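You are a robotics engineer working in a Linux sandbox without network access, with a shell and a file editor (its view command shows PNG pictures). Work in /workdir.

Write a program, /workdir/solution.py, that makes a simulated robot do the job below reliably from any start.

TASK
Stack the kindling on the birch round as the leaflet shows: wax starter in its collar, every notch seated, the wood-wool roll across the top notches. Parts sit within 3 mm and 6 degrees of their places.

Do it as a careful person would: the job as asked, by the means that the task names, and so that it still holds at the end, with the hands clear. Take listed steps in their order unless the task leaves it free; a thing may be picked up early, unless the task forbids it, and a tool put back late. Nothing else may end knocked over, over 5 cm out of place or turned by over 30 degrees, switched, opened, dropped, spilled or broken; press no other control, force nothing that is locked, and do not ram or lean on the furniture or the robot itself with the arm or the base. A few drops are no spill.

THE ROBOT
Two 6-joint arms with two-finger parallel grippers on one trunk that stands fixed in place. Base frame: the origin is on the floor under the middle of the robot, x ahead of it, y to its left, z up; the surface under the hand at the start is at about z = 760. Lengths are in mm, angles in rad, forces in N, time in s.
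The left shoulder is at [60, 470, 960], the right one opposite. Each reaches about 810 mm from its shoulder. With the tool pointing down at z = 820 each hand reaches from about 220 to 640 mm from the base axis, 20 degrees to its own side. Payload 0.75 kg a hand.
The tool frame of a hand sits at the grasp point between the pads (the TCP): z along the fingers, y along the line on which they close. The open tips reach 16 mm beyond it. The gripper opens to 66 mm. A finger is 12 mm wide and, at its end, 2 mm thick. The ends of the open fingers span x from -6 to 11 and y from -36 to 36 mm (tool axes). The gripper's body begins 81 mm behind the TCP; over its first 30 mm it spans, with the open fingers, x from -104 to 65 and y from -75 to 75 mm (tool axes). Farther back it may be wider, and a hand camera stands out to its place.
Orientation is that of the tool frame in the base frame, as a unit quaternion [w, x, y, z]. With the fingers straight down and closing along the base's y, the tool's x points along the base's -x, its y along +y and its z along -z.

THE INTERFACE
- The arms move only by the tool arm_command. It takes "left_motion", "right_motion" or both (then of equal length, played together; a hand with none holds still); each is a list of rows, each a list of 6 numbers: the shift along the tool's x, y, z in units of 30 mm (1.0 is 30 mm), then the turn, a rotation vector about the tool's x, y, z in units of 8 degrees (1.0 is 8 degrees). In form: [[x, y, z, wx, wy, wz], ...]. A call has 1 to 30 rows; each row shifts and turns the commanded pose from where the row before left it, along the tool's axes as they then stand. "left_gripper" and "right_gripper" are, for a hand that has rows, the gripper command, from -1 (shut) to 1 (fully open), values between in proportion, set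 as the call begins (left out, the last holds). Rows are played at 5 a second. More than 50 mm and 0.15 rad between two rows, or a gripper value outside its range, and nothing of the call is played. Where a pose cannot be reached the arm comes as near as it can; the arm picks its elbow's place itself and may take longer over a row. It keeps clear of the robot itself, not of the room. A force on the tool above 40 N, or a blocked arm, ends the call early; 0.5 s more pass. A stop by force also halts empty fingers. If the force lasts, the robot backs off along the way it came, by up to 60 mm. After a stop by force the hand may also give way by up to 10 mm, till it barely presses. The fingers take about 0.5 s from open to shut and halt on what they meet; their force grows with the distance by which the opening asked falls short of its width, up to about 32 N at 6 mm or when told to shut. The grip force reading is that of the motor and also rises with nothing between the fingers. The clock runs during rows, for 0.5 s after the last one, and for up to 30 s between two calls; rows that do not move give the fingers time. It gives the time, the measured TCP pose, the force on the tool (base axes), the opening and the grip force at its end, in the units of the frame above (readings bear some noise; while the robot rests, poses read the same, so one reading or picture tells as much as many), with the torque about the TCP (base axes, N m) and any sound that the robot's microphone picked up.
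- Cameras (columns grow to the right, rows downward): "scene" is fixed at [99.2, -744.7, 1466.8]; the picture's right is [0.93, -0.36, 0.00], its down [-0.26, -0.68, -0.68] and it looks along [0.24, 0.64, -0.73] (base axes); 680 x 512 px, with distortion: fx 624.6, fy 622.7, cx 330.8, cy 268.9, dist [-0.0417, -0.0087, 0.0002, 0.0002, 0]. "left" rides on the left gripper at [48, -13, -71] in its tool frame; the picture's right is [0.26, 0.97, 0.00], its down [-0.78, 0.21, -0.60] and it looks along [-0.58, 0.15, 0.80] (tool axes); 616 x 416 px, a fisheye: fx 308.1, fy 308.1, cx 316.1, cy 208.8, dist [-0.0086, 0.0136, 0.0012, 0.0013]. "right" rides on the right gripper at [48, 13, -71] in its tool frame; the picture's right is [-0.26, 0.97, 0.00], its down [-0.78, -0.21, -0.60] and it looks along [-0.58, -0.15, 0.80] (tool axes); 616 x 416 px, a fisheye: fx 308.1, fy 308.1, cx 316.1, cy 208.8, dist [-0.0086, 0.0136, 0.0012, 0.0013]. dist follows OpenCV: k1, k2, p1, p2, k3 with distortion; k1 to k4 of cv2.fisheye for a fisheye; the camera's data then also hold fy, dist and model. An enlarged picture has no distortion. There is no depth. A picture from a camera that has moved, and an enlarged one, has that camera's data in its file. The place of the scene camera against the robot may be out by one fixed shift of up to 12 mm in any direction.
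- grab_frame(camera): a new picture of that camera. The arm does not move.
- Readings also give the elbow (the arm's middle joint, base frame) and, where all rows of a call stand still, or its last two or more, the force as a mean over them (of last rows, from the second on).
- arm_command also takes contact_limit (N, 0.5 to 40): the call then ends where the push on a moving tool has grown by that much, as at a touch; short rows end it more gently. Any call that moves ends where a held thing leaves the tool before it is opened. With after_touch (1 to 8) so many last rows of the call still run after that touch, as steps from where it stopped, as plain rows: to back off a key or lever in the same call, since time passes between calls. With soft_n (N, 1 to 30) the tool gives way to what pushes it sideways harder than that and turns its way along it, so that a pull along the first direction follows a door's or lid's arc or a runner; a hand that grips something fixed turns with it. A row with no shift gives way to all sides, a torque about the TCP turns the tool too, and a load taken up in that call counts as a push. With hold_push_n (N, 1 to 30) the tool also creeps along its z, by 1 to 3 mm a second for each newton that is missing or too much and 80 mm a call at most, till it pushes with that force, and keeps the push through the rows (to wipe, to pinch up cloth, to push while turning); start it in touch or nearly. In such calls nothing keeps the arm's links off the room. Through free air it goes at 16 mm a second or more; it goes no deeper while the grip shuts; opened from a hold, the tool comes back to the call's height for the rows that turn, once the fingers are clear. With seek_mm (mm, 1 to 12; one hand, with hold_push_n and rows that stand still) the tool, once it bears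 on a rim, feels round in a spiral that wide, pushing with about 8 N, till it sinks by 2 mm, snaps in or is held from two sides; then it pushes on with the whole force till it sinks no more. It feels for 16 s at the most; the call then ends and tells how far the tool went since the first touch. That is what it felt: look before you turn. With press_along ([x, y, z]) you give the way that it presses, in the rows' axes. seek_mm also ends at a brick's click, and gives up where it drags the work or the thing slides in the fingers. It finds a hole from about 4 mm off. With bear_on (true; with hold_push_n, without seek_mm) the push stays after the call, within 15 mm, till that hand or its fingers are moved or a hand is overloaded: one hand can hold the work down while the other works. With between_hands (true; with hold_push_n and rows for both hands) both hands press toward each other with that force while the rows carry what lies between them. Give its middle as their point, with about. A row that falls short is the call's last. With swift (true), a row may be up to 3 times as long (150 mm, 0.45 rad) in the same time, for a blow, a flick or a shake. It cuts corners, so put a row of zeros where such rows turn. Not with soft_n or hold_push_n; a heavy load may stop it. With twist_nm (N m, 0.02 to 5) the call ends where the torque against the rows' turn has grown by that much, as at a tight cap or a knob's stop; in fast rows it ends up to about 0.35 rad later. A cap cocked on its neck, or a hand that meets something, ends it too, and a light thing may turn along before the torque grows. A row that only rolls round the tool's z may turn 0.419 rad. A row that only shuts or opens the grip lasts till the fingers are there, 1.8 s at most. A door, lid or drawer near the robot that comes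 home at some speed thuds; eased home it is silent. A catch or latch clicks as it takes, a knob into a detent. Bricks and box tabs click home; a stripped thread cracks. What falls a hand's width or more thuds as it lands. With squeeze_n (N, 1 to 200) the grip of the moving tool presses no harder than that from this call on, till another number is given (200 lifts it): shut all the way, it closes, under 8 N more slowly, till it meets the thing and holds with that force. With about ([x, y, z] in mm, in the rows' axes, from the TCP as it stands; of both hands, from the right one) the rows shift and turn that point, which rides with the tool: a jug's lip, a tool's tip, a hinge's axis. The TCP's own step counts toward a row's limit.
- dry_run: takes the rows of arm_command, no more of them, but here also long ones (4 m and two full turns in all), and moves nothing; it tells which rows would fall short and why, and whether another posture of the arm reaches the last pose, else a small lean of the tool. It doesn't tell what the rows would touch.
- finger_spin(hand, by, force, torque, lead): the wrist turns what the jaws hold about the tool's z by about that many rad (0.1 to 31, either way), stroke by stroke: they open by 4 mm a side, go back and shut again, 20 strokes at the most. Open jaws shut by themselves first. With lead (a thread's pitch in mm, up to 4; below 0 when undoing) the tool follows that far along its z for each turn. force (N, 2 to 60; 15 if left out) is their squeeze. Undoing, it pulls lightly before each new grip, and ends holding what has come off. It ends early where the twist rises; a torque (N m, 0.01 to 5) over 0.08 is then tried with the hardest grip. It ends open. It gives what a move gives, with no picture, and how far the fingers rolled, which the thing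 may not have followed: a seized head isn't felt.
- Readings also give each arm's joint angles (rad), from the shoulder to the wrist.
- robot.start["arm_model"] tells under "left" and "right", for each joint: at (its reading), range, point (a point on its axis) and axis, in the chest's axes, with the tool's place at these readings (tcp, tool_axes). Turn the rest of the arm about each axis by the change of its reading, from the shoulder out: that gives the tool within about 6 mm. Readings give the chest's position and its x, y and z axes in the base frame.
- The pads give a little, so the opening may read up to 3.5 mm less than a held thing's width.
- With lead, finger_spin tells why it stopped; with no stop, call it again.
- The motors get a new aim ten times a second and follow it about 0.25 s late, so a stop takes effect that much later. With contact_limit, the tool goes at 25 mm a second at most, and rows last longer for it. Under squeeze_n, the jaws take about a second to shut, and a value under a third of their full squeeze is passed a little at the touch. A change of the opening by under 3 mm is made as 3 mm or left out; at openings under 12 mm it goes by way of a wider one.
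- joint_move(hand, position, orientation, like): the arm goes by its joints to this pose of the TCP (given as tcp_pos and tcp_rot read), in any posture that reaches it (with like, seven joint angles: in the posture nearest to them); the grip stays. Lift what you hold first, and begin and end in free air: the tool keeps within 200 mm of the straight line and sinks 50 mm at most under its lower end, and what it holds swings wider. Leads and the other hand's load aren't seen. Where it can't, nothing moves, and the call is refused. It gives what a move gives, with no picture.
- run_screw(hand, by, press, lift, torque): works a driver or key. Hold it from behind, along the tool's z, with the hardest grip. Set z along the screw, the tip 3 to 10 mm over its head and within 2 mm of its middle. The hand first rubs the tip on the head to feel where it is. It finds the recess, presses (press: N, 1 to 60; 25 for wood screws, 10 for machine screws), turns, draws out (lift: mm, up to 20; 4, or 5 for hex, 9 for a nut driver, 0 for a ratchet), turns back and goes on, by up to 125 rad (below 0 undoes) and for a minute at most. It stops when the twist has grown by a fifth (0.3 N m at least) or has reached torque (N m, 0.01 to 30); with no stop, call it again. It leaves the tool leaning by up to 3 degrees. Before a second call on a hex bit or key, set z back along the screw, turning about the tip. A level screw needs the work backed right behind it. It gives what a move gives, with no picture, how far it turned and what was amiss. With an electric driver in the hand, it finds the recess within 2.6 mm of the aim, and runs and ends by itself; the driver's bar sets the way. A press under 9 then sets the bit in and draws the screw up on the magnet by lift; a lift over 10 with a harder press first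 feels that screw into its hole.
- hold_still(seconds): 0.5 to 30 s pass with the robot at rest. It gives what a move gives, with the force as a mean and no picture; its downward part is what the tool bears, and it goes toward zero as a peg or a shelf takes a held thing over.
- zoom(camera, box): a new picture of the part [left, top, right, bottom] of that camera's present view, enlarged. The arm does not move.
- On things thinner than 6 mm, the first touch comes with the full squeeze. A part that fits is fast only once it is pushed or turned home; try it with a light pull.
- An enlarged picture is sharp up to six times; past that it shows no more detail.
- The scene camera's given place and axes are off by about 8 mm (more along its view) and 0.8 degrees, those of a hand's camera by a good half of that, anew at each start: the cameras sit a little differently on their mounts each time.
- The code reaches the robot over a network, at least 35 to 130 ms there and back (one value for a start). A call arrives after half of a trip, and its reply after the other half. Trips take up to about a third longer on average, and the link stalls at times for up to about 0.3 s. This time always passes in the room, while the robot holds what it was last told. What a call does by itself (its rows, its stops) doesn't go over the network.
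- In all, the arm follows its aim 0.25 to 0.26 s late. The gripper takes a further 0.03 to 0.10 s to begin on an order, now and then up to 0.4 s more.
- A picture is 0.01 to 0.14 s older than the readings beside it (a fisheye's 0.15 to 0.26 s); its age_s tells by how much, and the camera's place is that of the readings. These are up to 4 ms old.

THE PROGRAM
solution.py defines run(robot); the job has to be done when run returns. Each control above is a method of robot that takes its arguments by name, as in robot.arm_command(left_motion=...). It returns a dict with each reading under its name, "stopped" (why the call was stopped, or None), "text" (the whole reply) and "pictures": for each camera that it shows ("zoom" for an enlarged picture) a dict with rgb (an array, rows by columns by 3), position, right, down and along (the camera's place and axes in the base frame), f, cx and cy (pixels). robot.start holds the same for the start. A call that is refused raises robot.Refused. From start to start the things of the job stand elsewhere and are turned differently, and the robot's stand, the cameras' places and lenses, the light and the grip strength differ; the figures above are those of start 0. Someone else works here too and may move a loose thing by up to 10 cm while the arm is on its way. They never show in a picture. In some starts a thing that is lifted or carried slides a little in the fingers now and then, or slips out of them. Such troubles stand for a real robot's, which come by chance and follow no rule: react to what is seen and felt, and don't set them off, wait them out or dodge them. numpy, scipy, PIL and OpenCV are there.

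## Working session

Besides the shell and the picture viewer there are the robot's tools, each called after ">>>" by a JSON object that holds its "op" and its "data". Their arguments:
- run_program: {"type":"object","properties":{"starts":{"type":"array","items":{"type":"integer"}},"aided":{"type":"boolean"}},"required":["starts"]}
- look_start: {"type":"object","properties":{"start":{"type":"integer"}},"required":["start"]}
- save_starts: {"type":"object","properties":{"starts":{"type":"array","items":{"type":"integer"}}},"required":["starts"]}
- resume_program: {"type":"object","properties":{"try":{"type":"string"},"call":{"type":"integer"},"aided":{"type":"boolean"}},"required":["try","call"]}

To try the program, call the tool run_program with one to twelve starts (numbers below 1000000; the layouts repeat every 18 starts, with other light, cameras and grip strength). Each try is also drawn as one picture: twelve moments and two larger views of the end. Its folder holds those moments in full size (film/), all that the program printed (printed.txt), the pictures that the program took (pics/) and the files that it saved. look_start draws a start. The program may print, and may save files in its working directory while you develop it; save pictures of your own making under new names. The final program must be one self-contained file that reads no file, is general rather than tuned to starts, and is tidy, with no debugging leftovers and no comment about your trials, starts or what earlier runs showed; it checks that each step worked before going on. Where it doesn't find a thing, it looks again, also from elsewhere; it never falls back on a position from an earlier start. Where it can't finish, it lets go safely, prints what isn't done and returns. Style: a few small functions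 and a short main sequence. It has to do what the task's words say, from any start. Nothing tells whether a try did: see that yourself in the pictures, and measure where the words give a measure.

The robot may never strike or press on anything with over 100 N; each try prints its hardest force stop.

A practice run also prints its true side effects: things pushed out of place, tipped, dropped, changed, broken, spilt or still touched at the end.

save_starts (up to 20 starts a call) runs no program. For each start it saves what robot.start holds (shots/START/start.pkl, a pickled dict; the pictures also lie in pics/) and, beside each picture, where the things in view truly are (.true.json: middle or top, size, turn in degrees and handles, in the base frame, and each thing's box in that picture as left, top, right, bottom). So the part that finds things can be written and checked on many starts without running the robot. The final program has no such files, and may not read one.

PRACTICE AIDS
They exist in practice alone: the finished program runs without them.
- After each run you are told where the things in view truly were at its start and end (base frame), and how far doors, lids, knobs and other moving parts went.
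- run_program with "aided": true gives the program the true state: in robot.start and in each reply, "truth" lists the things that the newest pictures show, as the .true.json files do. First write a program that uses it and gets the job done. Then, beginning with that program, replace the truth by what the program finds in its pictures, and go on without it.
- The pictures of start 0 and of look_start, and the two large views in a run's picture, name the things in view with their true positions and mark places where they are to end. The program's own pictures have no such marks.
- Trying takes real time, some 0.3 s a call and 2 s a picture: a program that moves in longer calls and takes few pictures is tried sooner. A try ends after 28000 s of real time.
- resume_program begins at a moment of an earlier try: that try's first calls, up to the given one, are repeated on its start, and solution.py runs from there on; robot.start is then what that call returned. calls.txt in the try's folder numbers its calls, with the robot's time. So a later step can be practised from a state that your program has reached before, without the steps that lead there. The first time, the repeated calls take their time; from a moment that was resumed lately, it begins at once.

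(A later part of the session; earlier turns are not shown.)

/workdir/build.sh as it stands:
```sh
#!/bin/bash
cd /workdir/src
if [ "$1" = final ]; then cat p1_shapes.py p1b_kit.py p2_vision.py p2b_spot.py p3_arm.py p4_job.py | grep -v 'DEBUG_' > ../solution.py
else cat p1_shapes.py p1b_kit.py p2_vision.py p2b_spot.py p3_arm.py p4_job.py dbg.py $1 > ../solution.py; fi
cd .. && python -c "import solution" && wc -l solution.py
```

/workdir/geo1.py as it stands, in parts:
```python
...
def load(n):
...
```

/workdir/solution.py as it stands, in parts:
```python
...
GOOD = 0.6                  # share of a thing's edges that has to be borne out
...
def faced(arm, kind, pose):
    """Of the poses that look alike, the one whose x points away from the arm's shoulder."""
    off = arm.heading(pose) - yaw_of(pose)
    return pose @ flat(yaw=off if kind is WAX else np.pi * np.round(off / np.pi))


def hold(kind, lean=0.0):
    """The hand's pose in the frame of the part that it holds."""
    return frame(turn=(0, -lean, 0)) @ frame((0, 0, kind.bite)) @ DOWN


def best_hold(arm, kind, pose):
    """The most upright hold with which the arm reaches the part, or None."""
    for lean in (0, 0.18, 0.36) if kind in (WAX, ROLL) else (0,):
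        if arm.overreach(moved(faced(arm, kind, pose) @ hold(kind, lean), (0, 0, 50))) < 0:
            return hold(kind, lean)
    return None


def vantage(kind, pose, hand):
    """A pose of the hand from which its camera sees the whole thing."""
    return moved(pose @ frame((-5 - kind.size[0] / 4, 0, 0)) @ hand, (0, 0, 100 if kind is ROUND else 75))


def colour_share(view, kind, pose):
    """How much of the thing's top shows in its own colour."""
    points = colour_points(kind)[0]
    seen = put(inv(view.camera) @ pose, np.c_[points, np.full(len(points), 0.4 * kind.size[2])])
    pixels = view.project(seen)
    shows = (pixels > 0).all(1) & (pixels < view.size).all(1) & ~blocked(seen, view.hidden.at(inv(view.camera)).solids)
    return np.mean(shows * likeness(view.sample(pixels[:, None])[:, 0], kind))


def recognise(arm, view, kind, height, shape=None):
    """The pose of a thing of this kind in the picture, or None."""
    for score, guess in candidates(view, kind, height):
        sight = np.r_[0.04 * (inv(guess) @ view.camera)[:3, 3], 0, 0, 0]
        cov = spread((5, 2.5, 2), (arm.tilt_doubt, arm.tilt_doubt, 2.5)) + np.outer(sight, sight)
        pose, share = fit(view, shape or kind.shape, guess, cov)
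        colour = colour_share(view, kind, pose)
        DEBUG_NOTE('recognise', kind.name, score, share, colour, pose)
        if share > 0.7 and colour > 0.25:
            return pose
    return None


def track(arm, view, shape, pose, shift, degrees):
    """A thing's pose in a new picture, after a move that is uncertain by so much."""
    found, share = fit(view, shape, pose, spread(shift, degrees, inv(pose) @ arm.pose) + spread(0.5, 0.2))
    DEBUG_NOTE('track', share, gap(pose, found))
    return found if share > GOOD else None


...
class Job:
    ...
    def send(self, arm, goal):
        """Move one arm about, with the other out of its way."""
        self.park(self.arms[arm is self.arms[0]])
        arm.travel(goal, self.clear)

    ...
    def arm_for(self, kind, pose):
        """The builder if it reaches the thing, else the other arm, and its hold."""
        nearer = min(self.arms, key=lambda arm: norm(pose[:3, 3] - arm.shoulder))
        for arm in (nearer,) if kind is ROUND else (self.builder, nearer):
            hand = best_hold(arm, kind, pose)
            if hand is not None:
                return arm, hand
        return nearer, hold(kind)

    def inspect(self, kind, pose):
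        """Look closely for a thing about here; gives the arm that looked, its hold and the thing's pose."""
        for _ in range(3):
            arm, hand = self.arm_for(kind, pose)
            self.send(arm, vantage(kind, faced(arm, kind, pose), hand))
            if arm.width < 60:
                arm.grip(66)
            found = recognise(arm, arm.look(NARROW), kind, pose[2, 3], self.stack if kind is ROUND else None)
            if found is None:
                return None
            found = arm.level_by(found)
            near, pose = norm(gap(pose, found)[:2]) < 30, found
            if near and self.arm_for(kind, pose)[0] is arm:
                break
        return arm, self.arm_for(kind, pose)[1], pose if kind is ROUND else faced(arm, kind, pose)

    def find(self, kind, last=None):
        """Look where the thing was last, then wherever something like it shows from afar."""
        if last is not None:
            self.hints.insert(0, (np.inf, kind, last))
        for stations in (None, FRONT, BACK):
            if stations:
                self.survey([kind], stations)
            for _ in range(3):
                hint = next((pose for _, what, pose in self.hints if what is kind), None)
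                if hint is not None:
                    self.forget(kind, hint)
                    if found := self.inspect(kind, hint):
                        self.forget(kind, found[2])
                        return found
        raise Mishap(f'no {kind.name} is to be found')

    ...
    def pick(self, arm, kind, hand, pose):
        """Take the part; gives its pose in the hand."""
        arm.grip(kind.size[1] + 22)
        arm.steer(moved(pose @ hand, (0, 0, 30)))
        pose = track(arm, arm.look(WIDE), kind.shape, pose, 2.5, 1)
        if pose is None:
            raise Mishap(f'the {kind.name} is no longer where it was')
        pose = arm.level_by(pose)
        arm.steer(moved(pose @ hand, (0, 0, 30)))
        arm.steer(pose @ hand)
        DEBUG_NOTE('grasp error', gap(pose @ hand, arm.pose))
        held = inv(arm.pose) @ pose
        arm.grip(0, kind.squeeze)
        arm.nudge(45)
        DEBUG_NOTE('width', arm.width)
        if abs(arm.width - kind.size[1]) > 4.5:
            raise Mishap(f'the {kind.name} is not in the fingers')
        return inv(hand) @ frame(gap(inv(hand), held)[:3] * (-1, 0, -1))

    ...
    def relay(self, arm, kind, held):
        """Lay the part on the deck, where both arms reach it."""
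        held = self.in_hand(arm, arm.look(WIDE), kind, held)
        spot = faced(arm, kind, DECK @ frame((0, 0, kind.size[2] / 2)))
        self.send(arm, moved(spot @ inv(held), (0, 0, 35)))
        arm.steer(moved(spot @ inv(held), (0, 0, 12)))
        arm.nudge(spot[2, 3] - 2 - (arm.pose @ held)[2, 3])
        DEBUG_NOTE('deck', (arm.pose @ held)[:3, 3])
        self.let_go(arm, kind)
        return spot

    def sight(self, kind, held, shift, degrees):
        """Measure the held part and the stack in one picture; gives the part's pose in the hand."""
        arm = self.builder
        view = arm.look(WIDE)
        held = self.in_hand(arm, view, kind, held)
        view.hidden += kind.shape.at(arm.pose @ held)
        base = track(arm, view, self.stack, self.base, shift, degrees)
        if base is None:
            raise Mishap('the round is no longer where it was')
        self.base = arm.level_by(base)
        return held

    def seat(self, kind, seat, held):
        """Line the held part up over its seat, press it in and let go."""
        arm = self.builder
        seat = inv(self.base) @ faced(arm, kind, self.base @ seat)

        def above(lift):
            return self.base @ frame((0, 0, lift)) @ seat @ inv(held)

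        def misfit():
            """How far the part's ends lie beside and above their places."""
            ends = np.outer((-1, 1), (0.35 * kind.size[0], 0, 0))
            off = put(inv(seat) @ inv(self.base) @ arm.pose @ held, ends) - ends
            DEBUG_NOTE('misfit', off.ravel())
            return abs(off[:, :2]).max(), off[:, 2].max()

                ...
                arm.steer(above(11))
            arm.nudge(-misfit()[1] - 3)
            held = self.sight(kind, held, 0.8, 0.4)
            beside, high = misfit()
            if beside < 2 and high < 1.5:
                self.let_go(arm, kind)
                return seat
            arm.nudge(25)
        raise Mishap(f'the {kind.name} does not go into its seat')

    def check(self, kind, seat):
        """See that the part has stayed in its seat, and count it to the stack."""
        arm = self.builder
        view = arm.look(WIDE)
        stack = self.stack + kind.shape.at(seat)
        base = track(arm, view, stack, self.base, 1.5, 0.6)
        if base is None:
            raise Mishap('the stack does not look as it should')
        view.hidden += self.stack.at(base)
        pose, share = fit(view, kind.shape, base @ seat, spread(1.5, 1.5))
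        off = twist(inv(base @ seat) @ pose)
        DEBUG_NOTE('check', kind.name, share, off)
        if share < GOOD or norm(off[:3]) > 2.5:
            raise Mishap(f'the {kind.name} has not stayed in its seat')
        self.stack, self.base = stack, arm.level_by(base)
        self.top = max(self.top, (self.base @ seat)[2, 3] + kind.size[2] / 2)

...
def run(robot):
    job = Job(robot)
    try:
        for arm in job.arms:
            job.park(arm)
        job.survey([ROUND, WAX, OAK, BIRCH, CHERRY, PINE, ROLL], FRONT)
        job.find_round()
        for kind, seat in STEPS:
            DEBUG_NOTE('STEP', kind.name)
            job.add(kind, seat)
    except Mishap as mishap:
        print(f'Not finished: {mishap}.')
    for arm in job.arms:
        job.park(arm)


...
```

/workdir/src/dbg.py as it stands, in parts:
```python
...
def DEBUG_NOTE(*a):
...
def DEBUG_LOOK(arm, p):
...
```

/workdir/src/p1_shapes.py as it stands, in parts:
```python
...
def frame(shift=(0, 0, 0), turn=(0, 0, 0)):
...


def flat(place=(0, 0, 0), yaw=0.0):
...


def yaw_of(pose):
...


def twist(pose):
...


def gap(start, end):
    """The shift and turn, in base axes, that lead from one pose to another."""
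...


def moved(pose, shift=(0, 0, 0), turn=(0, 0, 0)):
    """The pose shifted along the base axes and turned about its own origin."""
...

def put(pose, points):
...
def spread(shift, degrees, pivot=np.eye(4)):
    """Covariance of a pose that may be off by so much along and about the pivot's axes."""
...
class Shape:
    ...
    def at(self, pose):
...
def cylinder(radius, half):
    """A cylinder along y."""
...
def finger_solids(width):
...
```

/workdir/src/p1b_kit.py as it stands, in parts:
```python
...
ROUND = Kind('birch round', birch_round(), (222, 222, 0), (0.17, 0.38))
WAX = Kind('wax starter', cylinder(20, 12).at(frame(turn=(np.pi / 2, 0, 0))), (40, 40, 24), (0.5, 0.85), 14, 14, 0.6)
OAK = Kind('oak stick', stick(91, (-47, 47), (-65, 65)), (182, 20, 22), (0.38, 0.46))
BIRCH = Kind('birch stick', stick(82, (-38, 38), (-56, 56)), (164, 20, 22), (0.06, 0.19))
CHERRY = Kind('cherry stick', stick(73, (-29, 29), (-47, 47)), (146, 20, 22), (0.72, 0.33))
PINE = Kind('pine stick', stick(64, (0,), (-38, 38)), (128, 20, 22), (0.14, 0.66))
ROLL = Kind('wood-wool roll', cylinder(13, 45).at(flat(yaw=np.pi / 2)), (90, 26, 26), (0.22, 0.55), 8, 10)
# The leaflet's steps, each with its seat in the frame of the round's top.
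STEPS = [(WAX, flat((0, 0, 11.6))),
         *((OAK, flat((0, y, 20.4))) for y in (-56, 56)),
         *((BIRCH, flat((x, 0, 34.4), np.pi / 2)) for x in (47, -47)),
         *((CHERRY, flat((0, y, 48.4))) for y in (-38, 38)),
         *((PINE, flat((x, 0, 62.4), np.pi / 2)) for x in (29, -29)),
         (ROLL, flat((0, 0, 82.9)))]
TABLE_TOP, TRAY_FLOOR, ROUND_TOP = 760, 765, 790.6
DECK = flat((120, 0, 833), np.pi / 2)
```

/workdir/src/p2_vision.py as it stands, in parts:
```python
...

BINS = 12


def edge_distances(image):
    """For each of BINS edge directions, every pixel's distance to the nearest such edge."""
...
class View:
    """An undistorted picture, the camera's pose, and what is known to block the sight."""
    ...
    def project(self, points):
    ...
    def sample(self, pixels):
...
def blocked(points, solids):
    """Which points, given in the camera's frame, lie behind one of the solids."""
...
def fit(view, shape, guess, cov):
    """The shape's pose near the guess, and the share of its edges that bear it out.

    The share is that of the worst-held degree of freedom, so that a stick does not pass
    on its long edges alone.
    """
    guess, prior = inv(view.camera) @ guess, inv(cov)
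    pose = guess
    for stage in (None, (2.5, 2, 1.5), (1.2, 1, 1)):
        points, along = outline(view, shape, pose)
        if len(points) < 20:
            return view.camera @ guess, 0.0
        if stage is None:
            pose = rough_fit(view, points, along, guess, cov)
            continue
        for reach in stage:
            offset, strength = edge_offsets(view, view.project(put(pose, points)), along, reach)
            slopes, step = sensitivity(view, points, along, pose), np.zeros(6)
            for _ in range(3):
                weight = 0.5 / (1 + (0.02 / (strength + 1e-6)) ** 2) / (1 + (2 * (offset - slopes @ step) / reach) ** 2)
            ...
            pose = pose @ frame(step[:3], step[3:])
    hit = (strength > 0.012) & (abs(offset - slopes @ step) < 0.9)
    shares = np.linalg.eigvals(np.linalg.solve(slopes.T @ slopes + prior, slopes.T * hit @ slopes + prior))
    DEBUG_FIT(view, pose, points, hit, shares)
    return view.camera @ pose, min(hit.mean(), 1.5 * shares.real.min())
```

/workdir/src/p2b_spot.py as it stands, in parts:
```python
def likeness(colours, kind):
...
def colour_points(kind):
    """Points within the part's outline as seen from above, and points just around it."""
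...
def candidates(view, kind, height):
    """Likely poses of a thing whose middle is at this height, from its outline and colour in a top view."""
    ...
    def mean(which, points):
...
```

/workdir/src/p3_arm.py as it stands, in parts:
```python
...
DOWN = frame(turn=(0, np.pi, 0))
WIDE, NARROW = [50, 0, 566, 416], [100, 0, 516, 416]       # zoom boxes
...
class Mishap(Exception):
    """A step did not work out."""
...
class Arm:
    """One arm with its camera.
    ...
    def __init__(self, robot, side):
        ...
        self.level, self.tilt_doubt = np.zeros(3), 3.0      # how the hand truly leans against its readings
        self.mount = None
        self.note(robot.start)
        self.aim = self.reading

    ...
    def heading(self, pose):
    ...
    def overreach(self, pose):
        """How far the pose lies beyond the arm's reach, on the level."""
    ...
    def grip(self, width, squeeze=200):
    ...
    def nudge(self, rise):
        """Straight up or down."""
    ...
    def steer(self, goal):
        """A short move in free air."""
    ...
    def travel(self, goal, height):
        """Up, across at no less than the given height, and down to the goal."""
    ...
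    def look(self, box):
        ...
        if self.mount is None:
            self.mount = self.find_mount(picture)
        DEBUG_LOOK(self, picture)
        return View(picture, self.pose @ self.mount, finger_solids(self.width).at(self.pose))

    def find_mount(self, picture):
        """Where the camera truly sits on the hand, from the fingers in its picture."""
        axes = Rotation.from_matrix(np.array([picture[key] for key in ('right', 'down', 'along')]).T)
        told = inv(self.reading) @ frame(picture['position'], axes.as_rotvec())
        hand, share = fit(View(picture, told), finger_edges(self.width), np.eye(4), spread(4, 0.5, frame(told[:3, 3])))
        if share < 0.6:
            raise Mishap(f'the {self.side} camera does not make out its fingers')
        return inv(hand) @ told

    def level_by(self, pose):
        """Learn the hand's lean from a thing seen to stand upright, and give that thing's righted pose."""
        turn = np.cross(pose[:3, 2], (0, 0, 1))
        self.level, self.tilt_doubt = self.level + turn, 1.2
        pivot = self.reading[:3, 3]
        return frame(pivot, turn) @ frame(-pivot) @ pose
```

```bash
cd /workdir && python - <<'EOF'
import re
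def sub(f,a,b,n=1):
    s=open(f).read(); assert a in s,(f,a); open(f,'w').write(s.replace(a,b) if n==0 else s.replace(a,b,n))
sub('src/p1b_kit.py',"cylinder(20, 12)","cylinder(19.9, 11.6)")
sub('src/p1b_kit.py',"flat((0, 0, 11.6))","flat((0, 0, 11.3))")
sub('src/p2_vision.py',"""    hit = (strength > 0.012) & (abs(offset - slopes @ step) < 0.9)
    shares = np.linalg.eigvals(np.linalg.solve(slopes.T @ slopes + prior, slopes.T * hit @ slopes + prior))
""","""    hit = (strength > 0.012) & (abs(offset - slopes @ step) < 0.7 + 0.15 * view.f / put(pose, points)[:, 2])
    slopes, prior = slopes[:, PLANAR], prior[np.ix_(PLANAR, PLANAR)]
    shares = np.linalg.eigvals(np.linalg.solve(slopes.T @ slopes + prior, slopes.T * hit @ slopes + prior))
""")
sub('src/p2_vision.py',"BINS = 12\n","BINS = 12\nPLANAR = [0, 1, 5]          # of a twist: x, y and yaw\nGOOD = 0.5                  # share of a thing's edges that has to be borne out\n")
sub('src/p3_arm.py',"""        self.mount = None
""","""        self.mount = None
        self.load, self.held = None, None                   # the kind of part in the fingers, and its pose there
""")
sub('src/p3_arm.py',"""        DEBUG_LOOK(self, picture)
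        return View(picture, self.pose @ self.mount, finger_solids(self.width).at(self.pose))
""","""        DEBUG_LOOK(self, picture)
        view = View(picture, self.pose @ self.mount, finger_solids(self.width).at(self.pose))
        if self.load:
            self.held = self.find_load(view)
            view.hidden += self.load.shape.at(self.pose @ self.held)
        return view

    def find_load(self, view):
        \"\"\"Where the part now sits in the fingers.\"\"\"
        for slide, pivot in ((2.5, 2), (9, 9)):
            cov = spread((slide, 0.8, 0.7 * slide), (1.5, pivot, 1), inv(self.held))
            pose, share = fit(view, self.load.shape, self.pose @ self.held, cov)
            DEBUG_NOTE('held', share, gap(self.held, inv(self.pose) @ pose))
            if share > 0.65:
                return inv(self.pose) @ pose
        raise Mishap(f'the {self.load.name} is not to be seen in the fingers')
""")
EOF
cat > src/p4_job.py <<'EOF'


# ---------------------------------------------------------------- finding things

FRONT, BACK = ([(x, y) for y in (480, 280, 80)] for x in (330, 430))


def faced(arm, kind, pose):
    """Of the poses that look alike, the one whose x points away from the arm's shoulder."""
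    off = arm.heading(pose) - yaw_of(pose)
    return pose @ flat(yaw=off if kind is WAX else np.pi * np.round(off / np.pi))


def hold(kind, lean=0.0):
    """The hand's pose in the frame of the part that it holds."""
    return frame(turn=(0, -lean, 0)) @ frame((0, 0, kind.bite)) @ DOWN


def best_hold(arm, kind, pose):
    """The most upright hold with which the arm reaches the part, or None."""
    for lean in (0, 0.18, 0.36) if kind in (WAX, ROLL) else (0,):
        if arm.overreach(moved(faced(arm, kind, pose) @ hold(kind, lean), (0, 0, 50))) < 0:
            return hold(kind, lean)
    return None


def vantage(kind, pose, hand):
    """A pose of the hand from which its camera sees the whole thing."""
    return moved(pose @ frame((-5 - kind.size[0] / 4, 0, 0)) @ hand, (0, 0, 130 if kind is ROUND else 75))


def colour_share(view, kind, pose):
    """How much of the thing's top shows in its own colour."""
    points = colour_points(kind)[0]
    seen = put(inv(view.camera) @ pose, np.c_[points, np.full(len(points), 0.4 * kind.size[2])])
    pixels = view.project(seen)
    shows = (pixels > 0).all(1) & (pixels < view.size).all(1) & ~blocked(seen, view.hidden.at(inv(view.camera)).solids)
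    return np.mean(shows * likeness(view.sample(pixels[:, None])[:, 0], kind))


def recognise(arm, view, kind, shape, guesses):
    """The pose of a thing of this kind in the picture, or None."""
    for score, guess in guesses:
        sight = np.r_[0.04 * (inv(guess) @ view.camera)[:3, 3], 0, 0, 0]
        cov = spread((5, 2.5, 2), (arm.tilt_doubt, arm.tilt_doubt, 2.5)) + np.outer(sight, sight)
        pose, share = fit(view, shape, guess, cov)
        colour = colour_share(view, kind, pose)
        DEBUG_NOTE('recognise', kind.name, score, share, colour, pose)
        if share + 0.3 * min(colour, 0.5) > 0.8:
            return pose
    return None


def track(arm, view, shape, pose, shift, degrees):
    """A thing's pose in a new picture, after a move that is uncertain by so much."""
    found, share = fit(view, shape, pose, spread(shift, degrees, inv(pose) @ arm.pose) + spread(0.5, 0.2))
    DEBUG_NOTE('track', share, gap(pose, found))
    return found if share > GOOD else None


# ---------------------------------------------------------------- the job

class Job:
    def __init__(self, robot):
        self.arms = [Arm(robot, 'left'), Arm(robot, 'right')]
        self.builder, self.base = self.arms[0], None        # the round's pose as the builder sees it
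        self.sure = False                                   # whether the round is known to be there
        self.stack, self.top = ROUND.shape, DECK[2, 3] + 12
        self.hints = []                                     # (score, kind, pose), as seen from afar

    @property
    def clear(self):
        return self.top + 60

    def park(self, arm):
        home = flat((300, 0.9 * arm.shoulder[1], 990)) @ DOWN
        if norm(gap(arm.pose, home)[:3]) > 60:
            arm.travel(home, 960)

    def send(self, arm, goal):
        """Move one arm about, with the other out of its way."""
        self.park(self.arms[arm is self.arms[0]])
        arm.travel(goal, self.clear)

    def guesses(self, view, kind, height):
        """What looks like the thing in this view, leaving out what belongs to the stack."""
        return [(score, pose) for score, pose in candidates(view, kind, height)
                if kind is ROUND or self.base is None or norm(gap(self.base, pose)[:2]) > 100]

    def survey(self, kinds, stations):
        self.hints = [hint for hint in self.hints if hint[1] not in kinds]
        for arm in self.arms:
            for x, y in stations:
                self.send(arm, flat((x, np.sign(arm.shoulder[1]) * y, 1000)) @ DOWN)
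                view = arm.look(NARROW)
                for kind in kinds:
                    height = ROUND_TOP if kind is ROUND else TRAY_FLOOR + kind.size[2] / 2
                    self.hints += [(score, kind, pose) for score, pose in self.guesses(view, kind, height)]
        self.hints.sort(key=lambda hint: -hint[0])

    def expect(self, kind, pose):
        self.hints.insert(0, (np.inf, kind, pose))

    def forget(self, kind, pose):
        self.hints = [hint for hint in self.hints if hint[1] is not kind or norm(gap(hint[2], pose)[:2]) > 45]

    def arm_for(self, kind, pose):
        """The builder if it reaches the thing, else the other arm, and its hold."""
        nearer = min(self.arms, key=lambda arm: norm(pose[:3, 3] - arm.shoulder))
        for arm in (nearer,) if kind is ROUND else (self.builder, nearer):
            hand = best_hold(arm, kind, pose)
            if hand is not None:
                return arm, hand
        return nearer, hold(kind)

    def inspect(self, kind, pose):
        """Look closely for a thing about here; gives the arm that looked, its hold and the thing's pose."""
        for _ in range(3):
            arm, hand = self.arm_for(kind, pose)
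            self.send(arm, vantage(kind, faced(arm, kind, pose), hand))
            if arm.width < 60 and not arm.load:
                arm.grip(66)
            view = arm.look(NARROW)
            shape = self.stack if kind is ROUND else kind.shape
            found = recognise(arm, view, kind, shape, self.guesses(view, kind, pose[2, 3]))
            if found is None:
                return None
            found = arm.level_by(found)
            near, pose = norm(gap(pose, found)[:2]) < 30, found
            if near and self.arm_for(kind, pose)[0] is arm:
                break
        return arm, self.arm_for(kind, pose)[1], pose if kind is ROUND else faced(arm, kind, pose)

    def find(self, kind):
        """Look wherever something like the thing has shown, then look about afresh."""
        for stations in (None, FRONT, BACK):
            if stations:
                self.survey([kind], stations)
            for _ in range(3):
                hint = next((pose for _, what, pose in self.hints if what is kind), None)
                if hint is not None:
                    self.forget(kind, hint)
                    if found := self.inspect(kind, hint):
                        self.forget(kind, found[2])
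                        return found
        raise Mishap(f'no {kind.name} is to be found')

    def find_round(self):
        self.builder, _, pose = self.find(ROUND)
        turn = (0 if self.base is None else yaw_of(self.base)) - yaw_of(pose)
        self.base, self.sure = pose @ flat(yaw=np.pi * np.round(turn / np.pi)), True

    def pick(self, kind):
        arm, hand, pose = self.find(kind)
        self.expect(kind, pose)
        arm.grip(kind.size[1] + 22)
        arm.steer(moved(pose @ hand, (0, 0, 30)))
        pose = track(arm, arm.look(WIDE), kind.shape, pose, 2.5, 1)
        if pose is None:
            raise Mishap(f'the {kind.name} is no longer where it was')
        pose = arm.level_by(pose)
        arm.steer(moved(pose @ hand, (0, 0, 30)))
        arm.steer(pose @ hand)
        DEBUG_NOTE('grasp error', gap(pose @ hand, arm.pose))
        held = inv(hand) @ frame(gap(inv(hand), inv(arm.pose) @ pose)[:3] * (-1, 0, -1))
        arm.grip(0, kind.squeeze)
        arm.load, arm.held = kind, held
        arm.nudge(45)
        DEBUG_NOTE('width', arm.width)
        if abs(arm.width - kind.size[1]) > 4.5:
            raise Mishap(f'the {kind.name} is not in the fingers')
        self.forget(kind, pose)

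    def let_go(self, arm):
        kind, arm.load = arm.load, None
        arm.grip(kind.size[1] + 14)
        arm.nudge(50)

    def relay(self, arm):
        """Lay the part on the deck, where both arms reach it."""
        kind = arm.load
        spot = faced(arm, kind, DECK @ frame((0, 0, kind.size[2] / 2)))
        self.send(arm, moved(spot @ inv(arm.held), (0, 0, 45)))
        arm.look(WIDE)
        arm.steer(moved(spot @ inv(arm.held), (0, 0, 12)))
        arm.nudge(spot[2, 3] - 2 - (arm.pose @ arm.held)[2, 3])
        DEBUG_NOTE('deck', (arm.pose @ arm.held)[:3, 3])
        self.expect(kind, spot)
        self.let_go(arm)

    def sight(self, shift, degrees):
        """Measure the held part and the stack in one picture."""
        arm = self.builder
        view = arm.look(WIDE)
        base = track(arm, view, self.stack, self.base, shift, degrees)
        if base is None:
            self.sure = False
            self.expect(ROUND, self.base)
            raise Mishap('the round is no longer where it was')
        self.base = arm.level_by(base)

    def seat(self, kind, seat):
        """Line the held part up over its seat, press it in and let go."""
        arm = self.builder
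        seat = inv(self.base) @ faced(arm, kind, self.base @ seat)

        def above(lift):
            return self.base @ frame((0, 0, lift)) @ seat @ inv(arm.held)

        def misfit():
            """How far the part's ends lie beside and above their places."""
            ends = np.outer((-1, 1), (0.35 * kind.size[0], 0, 0))
            off = put(inv(seat) @ inv(self.base) @ arm.pose @ arm.held, ends) - ends
            DEBUG_NOTE('misfit', off.ravel())
            return abs(off[:, :2]).max(), off[:, 2].max()

        self.send(arm, above(55))
        self.sight(3.5, 1.5)
        for _ in range(5):
            arm.steer(above(11))
            self.sight(1.2, 0.5)
            for _ in range(6):
                if misfit()[0] < kind.play:
                    break
                arm.steer(above(11))
            arm.nudge(-misfit()[1] - 3)
            self.sight(0.8, 0.4)
            beside, high = misfit()
            if beside < 2 and high < 1.5:
                self.let_go(arm)
                return seat
            arm.nudge(25)
        raise Mishap(f'the {kind.name} does not go into its seat')

    def check(self, kind, seat):
        """See that the part has stayed in its seat, and count it to the stack."""
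        arm = self.builder
        view = arm.look(WIDE)
        fingers = view.hidden
        view.hidden = fingers + kind.shape.at(self.base @ seat)
        base = track(arm, view, self.stack, self.base, 1.5, 0.6)
        if base is None:
            raise Mishap('the stack does not look as it should')
        view.hidden = fingers + self.stack.at(base)
        pose, share = fit(view, kind.shape, base @ seat, spread(1.5, 1.5))
        off = twist(inv(base @ seat) @ pose)
        DEBUG_NOTE('check', kind.name, share, off)
        if share < GOOD or norm(off[:3]) > 2.5:
            raise Mishap(f'the {kind.name} has not stayed in its seat')
        self.stack += kind.shape.at(seat @ flat((*off[:2], 0), off[5]))
        self.base = arm.level_by(base)
        self.top = max(self.top, (self.base @ seat)[2, 3] + kind.size[2] / 2)

    def add(self, kind, seat):
        """One step of the leaflet, taken up again after a mishap from where things then are."""
        mishaps = 0
        while True:
            carrier = next((arm for arm in self.arms if arm.load), None)
            try:
                if not self.sure:
                    self.find_round()
                elif carrier is None:
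                    self.pick(kind)
                elif carrier is not self.builder:
                    self.relay(carrier)
                else:
                    return self.check(kind, self.seat(kind, seat))
            except Mishap as mishap:
                DEBUG_NOTE('MISHAP', mishap)
                mishaps += 1
                if mishaps > 3:
                    raise
                for arm in self.arms:
                    if arm.load and abs(arm.width - kind.size[1]) > 4.5:
                        arm.load = None
                        self.expect(kind, flat((*arm.pose[:2, 3], TRAY_FLOOR + kind.size[2] / 2), arm.heading(arm.pose)))


def run(robot):
    job = Job(robot)
    try:
        for arm in job.arms:
            job.park(arm)
        job.survey([ROUND, WAX, OAK, BIRCH, CHERRY, PINE, ROLL], FRONT)
        for kind, seat in STEPS:
            DEBUG_NOTE('STEP', kind.name)
            job.add(kind, seat)
    except Mishap as mishap:
        print(f'Not finished: {mishap}.')
    for arm in job.arms:
        job.park(arm)
EOF
sed -i 's/return .%.2f. % a if isinstance(a, float) else str(a)/return "%.2f" % a if isinstance(a, (float, np.floating)) else str(a)/' src/dbg.py && ./build.sh
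```

```text
872 solution.py
```

>>> {"op": "run_program", "data": {"starts": [0,13,1,3], "aided": true}}

```text
start 0: the program ran to its end; ended at 284 s after 194 calls; force stops 0; side effects: wax starter is still touched; picture: runs/011_start0/film.png
truly, at the start (base frame, mm): birch round middle [388.0, -73.0, 784.0], turned -94.0 degrees; notched oak stick middle [373.0, 317.0, 776.0], turned 177.0 degrees; notched oak stick middle [370.0, -415.0, 776.0], turned -180.0 degrees; notched birch stick middle [370.0, -468.0, 776.0], turned -180.0 degrees; notched birch stick middle [368.0, 211.0, 776.0], turned 177.0 degrees; notched cherry stick middle [371.0, 264.0, 776.0], turned 177.0 degrees; notched cherry stick middle [370.0, -309.0, 776.0], turned -180.0 degrees; notched pine stick middle [370.0, -362.0, 776.0], turned -180.0 degrees; notched pine stick middle [366.0, 158.0, 776.0], turned 177.0 degrees; wax starter middle [333.0, 103.0, 777.0], turned 87.0 degrees; wood-wool roll middle [370.0, -254.0, 779.0], turned 90.0 degrees; green kindling tray middle [368.0, 209.0, 765.0], turned -93.0 degrees; black kindling tray middle [370.0, -360.0, 765.0], turned -90.0 degrees; kindling leaflet middle [648.0, -92.0, 893.0], turned -85.0 degrees; teaspoon middle [590.0, -440.0, 767.0], turned 170.0 degrees
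truly, at the end (base frame, mm): birch round middle [388.0, -74.0, 784.0], turned -94.0 degrees; notched oak stick middle [373.0, 317.0, 776.0], turned 177.0 degrees; notched oak stick middle [370.0, -415.0, 776.0], turned -180.0 degrees; notched birch stick middle [370.0, -468.0, 776.0], turned -180.0 degrees; notched birch stick middle [368.0, 211.0, 776.0], turned 177.0 degrees; notched cherry stick middle [371.0, 264.0, 776.0], turned 177.0 degrees; notched cherry stick middle [370.0, -309.0, 776.0], turned -180.0 degrees; notched pine stick middle [370.0, -362.0, 776.0], turned -180.0 degrees; notched pine stick middle [366.0, 158.0, 776.0], turned 177.0 degrees; wax starter middle [306.0, -424.0, 979.0], turned 27.0 degrees; wood-wool roll middle [370.0, -254.0, 779.0], turned 90.0 degrees; green shorts middle [393.0, 528.0, 792.0], its own corners (two of the hem, then the upper outer ends) [[400.0, 573.0, 768.0], [394.0, 470.0, 767.0], [382.0, 479.0, 793.0], [348.0, 481.0, 767.0]], the middle of its top edge [403.0, 440.0, 803.0], 27% lying open; black kindling tray middle [370.0, -360.0, 765.0], turned -90.0 degrees; flat shorts basket middle [380.0, 515.0, 775.0], turned 90.0 degrees; green kindling tray middle [368.0, 209.0, 765.0], turned -93.0 degrees; orange t-shirt middle [366.0, -676.0, 803.0], its own corners (two of the hem, then the upper outer ends) [[409.0, -595.0, 768.0], [436.0, -762.0, 778.0], [383.0, -740.0, 767.0], [366.0, -641.0, 767.0]], the middle of its top edge [308.0, -763.0, 773.0], 19% lying open
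truly, parts that move: remote power key slides from 0 (shut) to 2 (open) mm: -0 at the start, -0 to -0 on the way, -0 at the end; left table drawer slides from 0 (shut) to 330 (open) mm: 0 at the start, 0 to 0 on the way, 0 at the end
Not finished: the wax starter does not go into its seat.
real 329 s steps 1 mishaps 4

start 13: the program ran to its end; ended at 525 s after 322 calls; force stops 0; side effects: none; picture: runs/011_start13/film.png
truly, at the start (base frame, mm): birch round middle [373.0, 213.0, 784.0], turned -90.0 degrees; notched oak stick middle [374.0, 615.0, 776.0], turned -176.0 degrees; notched oak stick middle [370.0, -115.0, 776.0], turned -180.0 degrees; notched birch stick middle [370.0, -168.0, 776.0], turned -180.0 degrees; notched birch stick middle [382.0, 510.0, 776.0], turned -176.0 degrees; notched cherry stick middle [378.0, 562.0, 776.0], turned -176.0 degrees; notched cherry stick middle [370.0, -9.0, 776.0], turned 180.0 degrees; notched pine stick middle [370.0, -62.0, 776.0], turned -180.0 degrees; notched pine stick middle [386.0, 457.0, 776.0], turned -176.0 degrees; wax starter middle [360.0, 399.0, 777.0], turned 94.0 degrees; wood-wool roll middle [370.0, 46.0, 779.0], turned 90.0 degrees; black kindling tray middle [370.0, -60.0, 765.0], turned -90.0 degrees; right table drawer middle [410.0, -100.0, 650.0], slid to 0.0 (shut 0.0, open 330.0); teaspoon middle [590.0, -140.0, 767.0], turned 170.0 degrees; green kindling tray middle [382.0, 508.0, 765.0], turned -86.0 degrees; kindling leaflet middle [657.0, 183.0, 893.0], turned -90.0 degrees
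truly, at the end (base frame, mm): birch round middle [374.0, 213.0, 784.0], turned -90.0 degrees; notched oak stick middle [374.0, 270.0, 811.0], turned -180.0 degrees; notched oak stick middle [374.0, 158.0, 811.0], turned 1.0 degrees; notched birch stick middle [327.0, 214.0, 825.0], turned -89.0 degrees; notched birch stick middle [421.0, 214.0, 825.0], turned 90.0 degrees; notched cherry stick middle [375.0, 175.0, 839.0], turned -180.0 degrees; notched cherry stick middle [375.0, 251.0, 839.0], turned -180.0 degrees; notched pine stick middle [404.0, 213.0, 853.0], turned -90.0 degrees; notched pine stick middle [346.0, 212.0, 853.0], turned 90.0 degrees; wax starter middle [374.0, 214.0, 802.0], turned 69.0 degrees; wood-wool roll middle [374.0, 213.0, 873.0], turned 91.0 degrees; orange t-shirt middle [366.0, -376.0, 803.0], its own corners (two of the hem, then the upper outer ends) [[409.0, -295.0, 768.0], [435.0, -463.0, 778.0], [382.0, -441.0, 767.0], [365.0, -341.0, 767.0]], the middle of its top edge [308.0, -464.0, 773.0], 19% lying open; flat t-shirt basket middle [380.0, -365.0, 775.0], turned 90.0 degrees; green kindling tray middle [382.0, 507.0, 765.0], turned -86.0 degrees; mug middle [600.0, -420.0, 807.0], turned -70.0 degrees; left table drawer middle [410.0, 600.0, 650.0], slid to 0.0 (shut 0.0, open 330.0)
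truly, parts that move: right table drawer slides from 0 (shut) to 330 (open) mm: 0 at the start, 0 to 0 on the way, 0 at the end; left table drawer slides from 0 (shut) to 330 (open) mm: 0 at the start, 0 to 0 on the way, 0 at the end; remote power key slides from 0 (shut) to 2 (open) mm: -0 at the start, -0 to -0 on the way, -0 at the end; remote louder key slides from 0 (shut) to 2 (open) mm: -0 at the start, -0 to -0 on the way, -0 at the end
real 554 s steps 10 mishaps 0

start 1: the program ran to its end; ended at 603 s after 384 calls; force stops 0; side effects: none; picture: runs/011_start1/film.png
truly, at the start (base frame, mm): birch round middle [416.0, 121.0, 784.0], turned -91.0 degrees; notched oak stick middle [368.0, 518.0, 776.0], turned 179.0 degrees; notched oak stick middle [370.0, -215.0, 776.0], turned -180.0 degrees; notched birch stick middle [370.0, -268.0, 776.0], turned -180.0 degrees; notched birch stick middle [366.0, 412.0, 776.0], turned 179.0 degrees; notched cherry stick middle [367.0, 465.0, 776.0], turned 179.0 degrees; notched cherry stick middle [370.0, -109.0, 776.0], turned 180.0 degrees; notched pine stick middle [370.0, -162.0, 776.0], turned -180.0 degrees; notched pine stick middle [364.0, 359.0, 776.0], turned 179.0 degrees; wax starter middle [333.0, 304.0, 777.0], turned 89.0 degrees; wood-wool roll middle [370.0, -54.0, 779.0], turned 90.0 degrees; black kindling tray middle [370.0, -160.0, 765.0], turned -90.0 degrees; green kindling tray middle [366.0, 410.0, 765.0], turned -91.0 degrees; teaspoon middle [590.0, -240.0, 767.0], turned 170.0 degrees; right table drawer middle [410.0, -200.0, 650.0], slid to 0.0 (shut 0.0, open 330.0); kindling leaflet middle [656.0, 128.0, 893.0], turned -88.0 degrees
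truly, at the end (base frame, mm): birch round middle [416.0, 121.0, 784.0], turned -91.0 degrees; notched oak stick middle [416.0, 178.0, 811.0], turned 179.0 degrees; notched oak stick middle [415.0, 66.0, 811.0], turned -1.0 degrees; notched birch stick middle [369.0, 124.0, 825.0], turned -91.0 degrees; notched birch stick middle [463.0, 122.0, 825.0], turned 89.0 degrees; notched cherry stick middle [416.0, 162.0, 839.0], turned 179.0 degrees; notched cherry stick middle [415.0, 86.0, 839.0], turned -1.0 degrees; notched pine stick middle [443.0, 124.0, 853.0], turned -91.0 degrees; notched pine stick middle [385.0, 125.0, 853.0], turned 89.0 degrees; wax starter middle [416.0, 121.0, 802.0], turned 74.0 degrees; wood-wool roll middle [412.0, 123.0, 873.0], turned 89.0 degrees; orange t-shirt middle [366.0, -476.0, 803.0], its own corners (two of the hem, then the upper outer ends) [[409.0, -395.0, 768.0], [435.0, -563.0, 778.0], [382.0, -541.0, 767.0], [365.0, -441.0, 767.0]], the middle of its top edge [308.0, -564.0, 773.0], 19% lying open; green kindling tray middle [366.0, 410.0, 765.0], turned -91.0 degrees; flat t-shirt basket middle [380.0, -465.0, 775.0], turned 90.0 degrees; remote power key middle [550.0, 472.0, 784.0], slid to -0.0 (shut 0.0, open 2.0); remote louder key middle [584.0, 470.0, 784.0], slid to -0.0 (shut 0.0, open 2.0)
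truly, parts that move: right table drawer slides from 0 (shut) to 330 (open) mm: 0 at the start, 0 to 0 on the way, 0 at the end; left table drawer slides from 0 (shut) to 330 (open) mm: 0 at the start, 0 to 0 on the way, 0 at the end; remote power key slides from 0 (shut) to 2 (open) mm: -0 at the start, -0 to -0 on the way, -0 at the end; remote louder key slides from 0 (shut) to 2 (open) mm: -0 at the start, -0 to -0 on the way, -0 at the end; remote quieter key slides from 0 (shut) to 2 (open) mm: -0 at the start, -0 to -0 on the way, -0 at the end
real 656 s steps 10 mishaps 5

start 3: the program ran to its end; ended at 633 s after 378 calls; force stops 0; side effects: none; picture: runs/011_start3/film.png
truly, at the start (base frame, mm): birch round middle [476.0, 118.0, 784.0], turned -93.0 degrees; notched oak stick middle [470.0, 518.0, 776.0], turned -180.0 degrees; notched oak stick middle [468.0, -213.0, 776.0], turned -180.0 degrees; notched birch stick middle [468.0, -266.0, 776.0], turned -180.0 degrees; notched birch stick middle [470.0, 412.0, 776.0], turned -180.0 degrees; notched cherry stick middle [470.0, 465.0, 776.0], turned -180.0 degrees; notched cherry stick middle [468.0, -107.0, 776.0], turned -180.0 degrees; notched pine stick middle [468.0, -160.0, 776.0], turned -180.0 degrees; notched pine stick middle [470.0, 359.0, 776.0], turned -180.0 degrees; wax starter middle [440.0, 303.0, 777.0], turned 90.0 degrees; wood-wool roll middle [468.0, -52.0, 779.0], turned 90.0 degrees; green kindling tray middle [470.0, 410.0, 765.0], turned -90.0 degrees; black kindling tray middle [468.0, -158.0, 765.0], turned -90.0 degrees; kindling leaflet middle [725.0, 133.0, 893.0], turned -90.0 degrees; television remote middle [719.0, 480.0, 772.0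], turned -180.0 degrees
truly, at the end (base frame, mm): birch round middle [477.0, 117.0, 784.0], turned -93.0 degrees; notched oak stick middle [473.0, 62.0, 811.0], turned 177.0 degrees; notched oak stick middle [480.0, 174.0, 811.0], turned -3.0 degrees; notched birch stick middle [430.0, 121.0, 825.0], turned -93.0 degrees; notched birch stick middle [524.0, 116.0, 825.0], turned 87.0 degrees; notched cherry stick middle [475.0, 80.0, 839.0], turned 177.0 degrees; notched cherry stick middle [480.0, 155.0, 839.0], turned -3.0 degrees; notched pine stick middle [506.0, 117.0, 853.0], turned -93.0 degrees; notched pine stick middle [448.0, 118.0, 853.0], turned 87.0 degrees; wax starter middle [477.0, 117.0, 802.0], turned 76.0 degrees; wood-wool roll middle [476.0, 118.0, 873.0], turned -93.0 degrees; orange t-shirt middle [466.0, -476.0, 803.0], its own corners (two of the hem, then the upper outer ends) [[509.0, -395.0, 768.0], [536.0, -562.0, 778.0], [483.0, -540.0, 767.0], [466.0, -441.0, 767.0]], the middle of its top edge [408.0, -563.0, 773.0], 19% lying open; green kindling tray middle [470.0, 410.0, 765.0], turned -90.0 degrees; flat t-shirt basket middle [480.0, -465.0, 775.0], turned 90.0 degrees; black kindling tray middle [468.0, -157.0, 765.0], turned -90.0 degrees; left table drawer middle [510.0, 500.0, 650.0], slid to 0.0 (shut 0.0, open 330.0)
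truly, parts that move: left table drawer slides from 0 (shut) to 330 (open) mm: 0 at the start, 0 to 0 on the way, 0 at the end; remote power key slides from 0 (shut) to 2 (open) mm: -0 at the start, -0 to -0 on the way, -0 at the end; right table drawer slides from 0 (shut) to 330 (open) mm: 0 at the start, 0 to 0 on the way, 0 at the end; remote quieter key slides from 0 (shut) to 2 (open) mm: -0 at the start, -0 to -0 on the way, -0 at the end; remote louder key slides from 0 (shut) to 2 (open) mm: -0 at the start, -0 to -0 on the way, -0 at the end; remote channel key slides from 0 (shut) to 2 (open) mm: -0 at the start, -0 to -0 on the way, -0 at the end
real 639 s steps 10 mishaps 4
```

```bash
cd /workdir && cut -c1-150 runs/011_start0/notes.txt | head -48; echo; grep -h -E "MISHAP|check|MOVE|SOUND" runs/011_start{13,1,3}/notes.txt | cut -c1-200
```

```text
t34 c15 p5 STEP wax starter
t37 c17 p6 recognise birch round 1.08 0.89 0.78 [393 -62 790 yaw -0 tilt 2.6]
t42 c19 p7 recognise wax starter 1.40 0.98 0.79 [330 110 775 yaw 0 tilt 1.0]
t45 c22 p8 track 0.98 [0.9 0.0 -0.5 0.1 -0.3 -0.0]
t49 c24 p8 grasp error [-0.1 0.6 -1.4 -0.2 -0.1 -0.1]
t52 c26 p8 width 38.90
t55 c28 p9 held 0.88 [-3.3 -0.3 -3.8 0.0 1.7 0.0]
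t55 c28 p9 track 0.88 [-0.8 -5.1 2.3 -0.3 -0.1 0.2]
t58 c30 p10 held 0.97 [0.3 -0.0 0.2 0.2 -2.6 0.0]
t58 c30 p10 track 0.91 [-0.4 0.3 0.7 -0.9 0.7 -0.2]
t58 c30 p10 misfit [-0.7 -0.6 9.8 -0.8 -0.5 11.6]
t60 c31 p10 misfit [1.0 0.1 12.9 1.0 0.1 13.1]
t62 c32 p10 misfit [0.2 -1.5 9.7 0.2 -1.5 9.6]
t64 c33 p10 misfit [0.5 0.9 11.9 0.5 1.0 12.0]
t66 c34 p10 misfit [0.2 -0.1 12.2 0.2 -0.0 12.3]
t66 c34 p10 misfit [0.2 -0.1 12.2 0.2 -0.0 12.3]
t67 c36 p11 held 0.96 [-0.3 -0.0 0.3 -0.0 -0.3 0.1]
t67 c36 p11 track 0.88 [0.8 0.6 0.1 0.1 -0.1 0.2]
t67 c36 p11 misfit [2.5 -0.0 4.9 2.5 -0.1 5.5]
t70 c39 p12 held 0.96 [-0.1 0.0 0.1 0.1 0.2 0.1]
t70 c39 p12 track 0.91 [-0.3 -0.7 -0.1 0.0 0.0 -0.1]
t70 c39 p12 misfit [0.9 0.4 10.2 0.9 0.3 10.0]
t73 c40 p12 misfit [-0.0 -0.0 11.6 -0.0 -0.0 11.7]
t73 c40 p12 misfit [-0.0 -0.0 11.6 -0.0 -0.0 11.7]
t74 c42 p13 held 0.96 [0.1 -0.0 -0.1 0.0 -0.1 0.1]
t74 c42 p13 track 0.90 [0.5 0.5 0.3 0.0 0.1 -0.0]
t74 c42 p13 misfit [1.5 -0.1 5.0 1.5 -0.2 5.5]
t77 c45 p14 held 0.96 [-0.2 -0.0 0.2 0.1 0.2 0.1]
t77 c45 p14 track 0.92 [-0.0 -1.4 -1.0 -0.1 -0.0 0.1]
t77 c45 p14 misfit [1.5 0.6 11.3 1.5 0.5 11.1]
t80 c46 p14 misfit [-0.2 -1.3 10.4 -0.2 -1.3 10.5]
t82 c47 p14 misfit [0.3 0.1 12.7 0.3 0.1 12.6]
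t82 c47 p14 misfit [0.3 0.1 12.7 0.3 0.1 12.6]
t83 c49 p15 held 0.95 [0.1 0.0 -0.1 -0.0 -0.0 0.1]
t83 c49 p15 track 0.89 [-0.0 1.1 0.9 0.2 -0.1 -0.1]
t83 c49 p15 misfit [3.2 -0.8 5.1 3.1 -0.8 5.5]
t86 c52 p16 held 0.97 [0.0 0.0 -0.0 -0.0 0.1 0.1]
t86 c52 p16 track 0.92 [-0.6 -0.3 -0.2 -0.2 0.1 0.1]
t86 c52 p16 misfit [1.1 0.4 11.6 1.1 0.3 11.7]
t88 c53 p16 misfit [-0.0 0.8 11.1 -0.0 0.8 11.1]
t90 c54 p16 misfit [-0.1 -1.3 10.7 -0.1 -1.3 10.7]
t92 c55 p16 misfit [0.3 1.0 11.0 0.3 1.1 11.1]
t94 c56 p16 misfit [0.2 0.8 10.7 0.2 0.8 10.8]
t96 c57 p16 misfit [-0.5 0.0 10.5 -0.5 0.1 10.4]
t96 c57 p16 misfit [-0.5 0.0 10.5 -0.5 0.1 10.4]
t97 c59 p17 held 0.95 [0.0 -0.0 -0.1 0.1 -0.0 0.1]
t97 c59 p17 track 0.89 [0.3 0.3 0.3 0.1 -0.0 0.1]
t97 c59 p17 misfit [1.4 -0.1 5.2 1.4 -0.0 5.4]

t130 c69 p24 check wax starter 0.95 [-0.6 0.7 -0.3 0.1 0.3 -0.0]
t191 c106 p33 check oak stick 0.95 [-0.4 0.5 0.7 -0.5 0.4 0.0]
t221 c127 p39 check oak stick 0.94 [0.7 0.1 0.7 0.2 0.5 -0.0]
t255 c150 p45 check birch stick 0.94 [0.3 0.1 -0.5 -0.3 -0.0 -0.5]
t334 c196 p57 check birch stick 0.93 [-0.5 0.9 -0.3 1.2 0.2 0.0]
t366 c218 p63 check cherry stick 0.95 [0.5 0.9 -0.4 -0.1 0.4 -0.3]
t394 c239 p69 check cherry stick 0.95 [0.8 0.2 0.0 -0.5 0.3 -0.3]
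t420 c254 p72 MOVE None  [121 -1 852 yaw -90 tilt 177.9]
t455 c277 p78 check pine stick 0.92 [1.2 1.0 -0.9 1.9 -0.4 -0.7]
t488 c299 p84 check pine stick 0.93 [0.8 1.6 -0.8 -0.3 0.3 -0.5]
t521 c321 p90 check wood-wool roll 0.78 [0.4 -0.0 -1.1 0.0 -0.1 0.1]
t70 c38 p12 check wax starter 0.96 [-0.1 0.0 -0.2 0.0 0.3 0.1]
t133 c76 p21 check oak stick 0.96 [0.3 0.7 0.3 -0.5 0.2 -0.0]
t163 c96 p27 check oak stick 0.94 [0.0 0.1 0.6 0.4 0.4 -0.1]
t192 c116 p33 check birch stick 0.95 [-0.2 0.6 -0.1 0.0 0.1 -0.1]
t253 c154 p42 check birch stick 0.91 [-0.3 0.6 -0.0 -0.3 0.1 0.1]
t273 c165 p44 MISHAP the cherry stick is not in the fingers
t288 c175 p46 MISHAP the cherry stick is not in the fingers
t307 c186 p48 MOVE stopped in row 8 (right hand): the held thing left the tool; the commanded pose is now the measured one  [314 -87 891 yaw -159 tilt 177.7]
t307 c186 p48 SOUND ['heard: thud']
t307 c186 p48 MISHAP the right arm stopped: stopped in row 8 (right hand): the held thing left the tool; the commanded pose is now the measured one
t369 c225 p58 check cherry stick 0.97 [1.2 0.0 0.0 0.1 0.1 -0.1]
t405 c249 p64 check cherry stick 0.93 [1.2 -0.3 -0.0 -0.0 -0.2 0.1]
t426 c261 p66 MOVE stopped in row 5 (right hand): the held thing left the tool; the commanded pose is now the measured one  [368 -168 898 yaw -179 tilt 176.8]
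t426 c261 p66 MISHAP the right arm stopped: stopped in row 5 (right hand): the held thing left the tool; the commanded pose is now the measured one
t484 c298 p75 check pine stick 0.96 [0.7 -0.1 0.2 0.5 -0.1 0.4]
t516 c319 p81 check pine stick 0.98 [-0.1 0.0 -0.4 0.3 0.1 0.1]
t573 c361 p94 MISHAP the wood-wool roll does not go into its seat
t598 c383 p102 check wood-wool roll 0.67 [-1.1 -0.0 -0.8 0.1 -0.8 -0.1]
t69 c37 p12 check wax starter 0.95 [0.8 0.3 -0.8 0.2 -0.7 0.0]
t99 c57 p18 check oak stick 0.97 [-0.5 0.6 0.1 -0.5 0.2 -0.1]
t122 c67 p20 MISHAP the oak stick is not in the fingers
t180 c104 p29 check oak stick 0.95 [0.9 0.6 0.3 0.2 0.0 -0.1]
t212 c126 p36 check birch stick 0.95 [-0.4 0.5 -0.2 -0.2 -0.2 -0.2]
t355 c208 p64 check birch stick 0.94 [-0.6 0.3 0.0 -0.1 -0.1 -0.2]
t364 c214 p66 MISHAP the cherry stick is no longer where it was
t394 c236 p73 check cherry stick 0.94 [0.9 -0.2 -0.0 0.1 0.1 -0.3]
t460 c275 p82 check cherry stick 0.98 [1.3 0.9 0.5 -0.3 -0.4 -0.1]
t526 c314 p91 check pine stick 0.98 [-1.6 -0.4 0.8 0.1 -0.6 -0.4]
t558 c335 p97 check pine stick 0.98 [0.3 0.5 -0.0 0.1 -0.4 0.1]
t614 c365 p103 MISHAP the wood-wool roll is not to be seen in the fingers
t617 c367 p104 MISHAP the wood-wool roll is not to be seen in the fingers
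t628 c377 p108 check wood-wool roll 0.83 [-0.6 -0.1 -1.6 -0.0 0.2 0.1]
```

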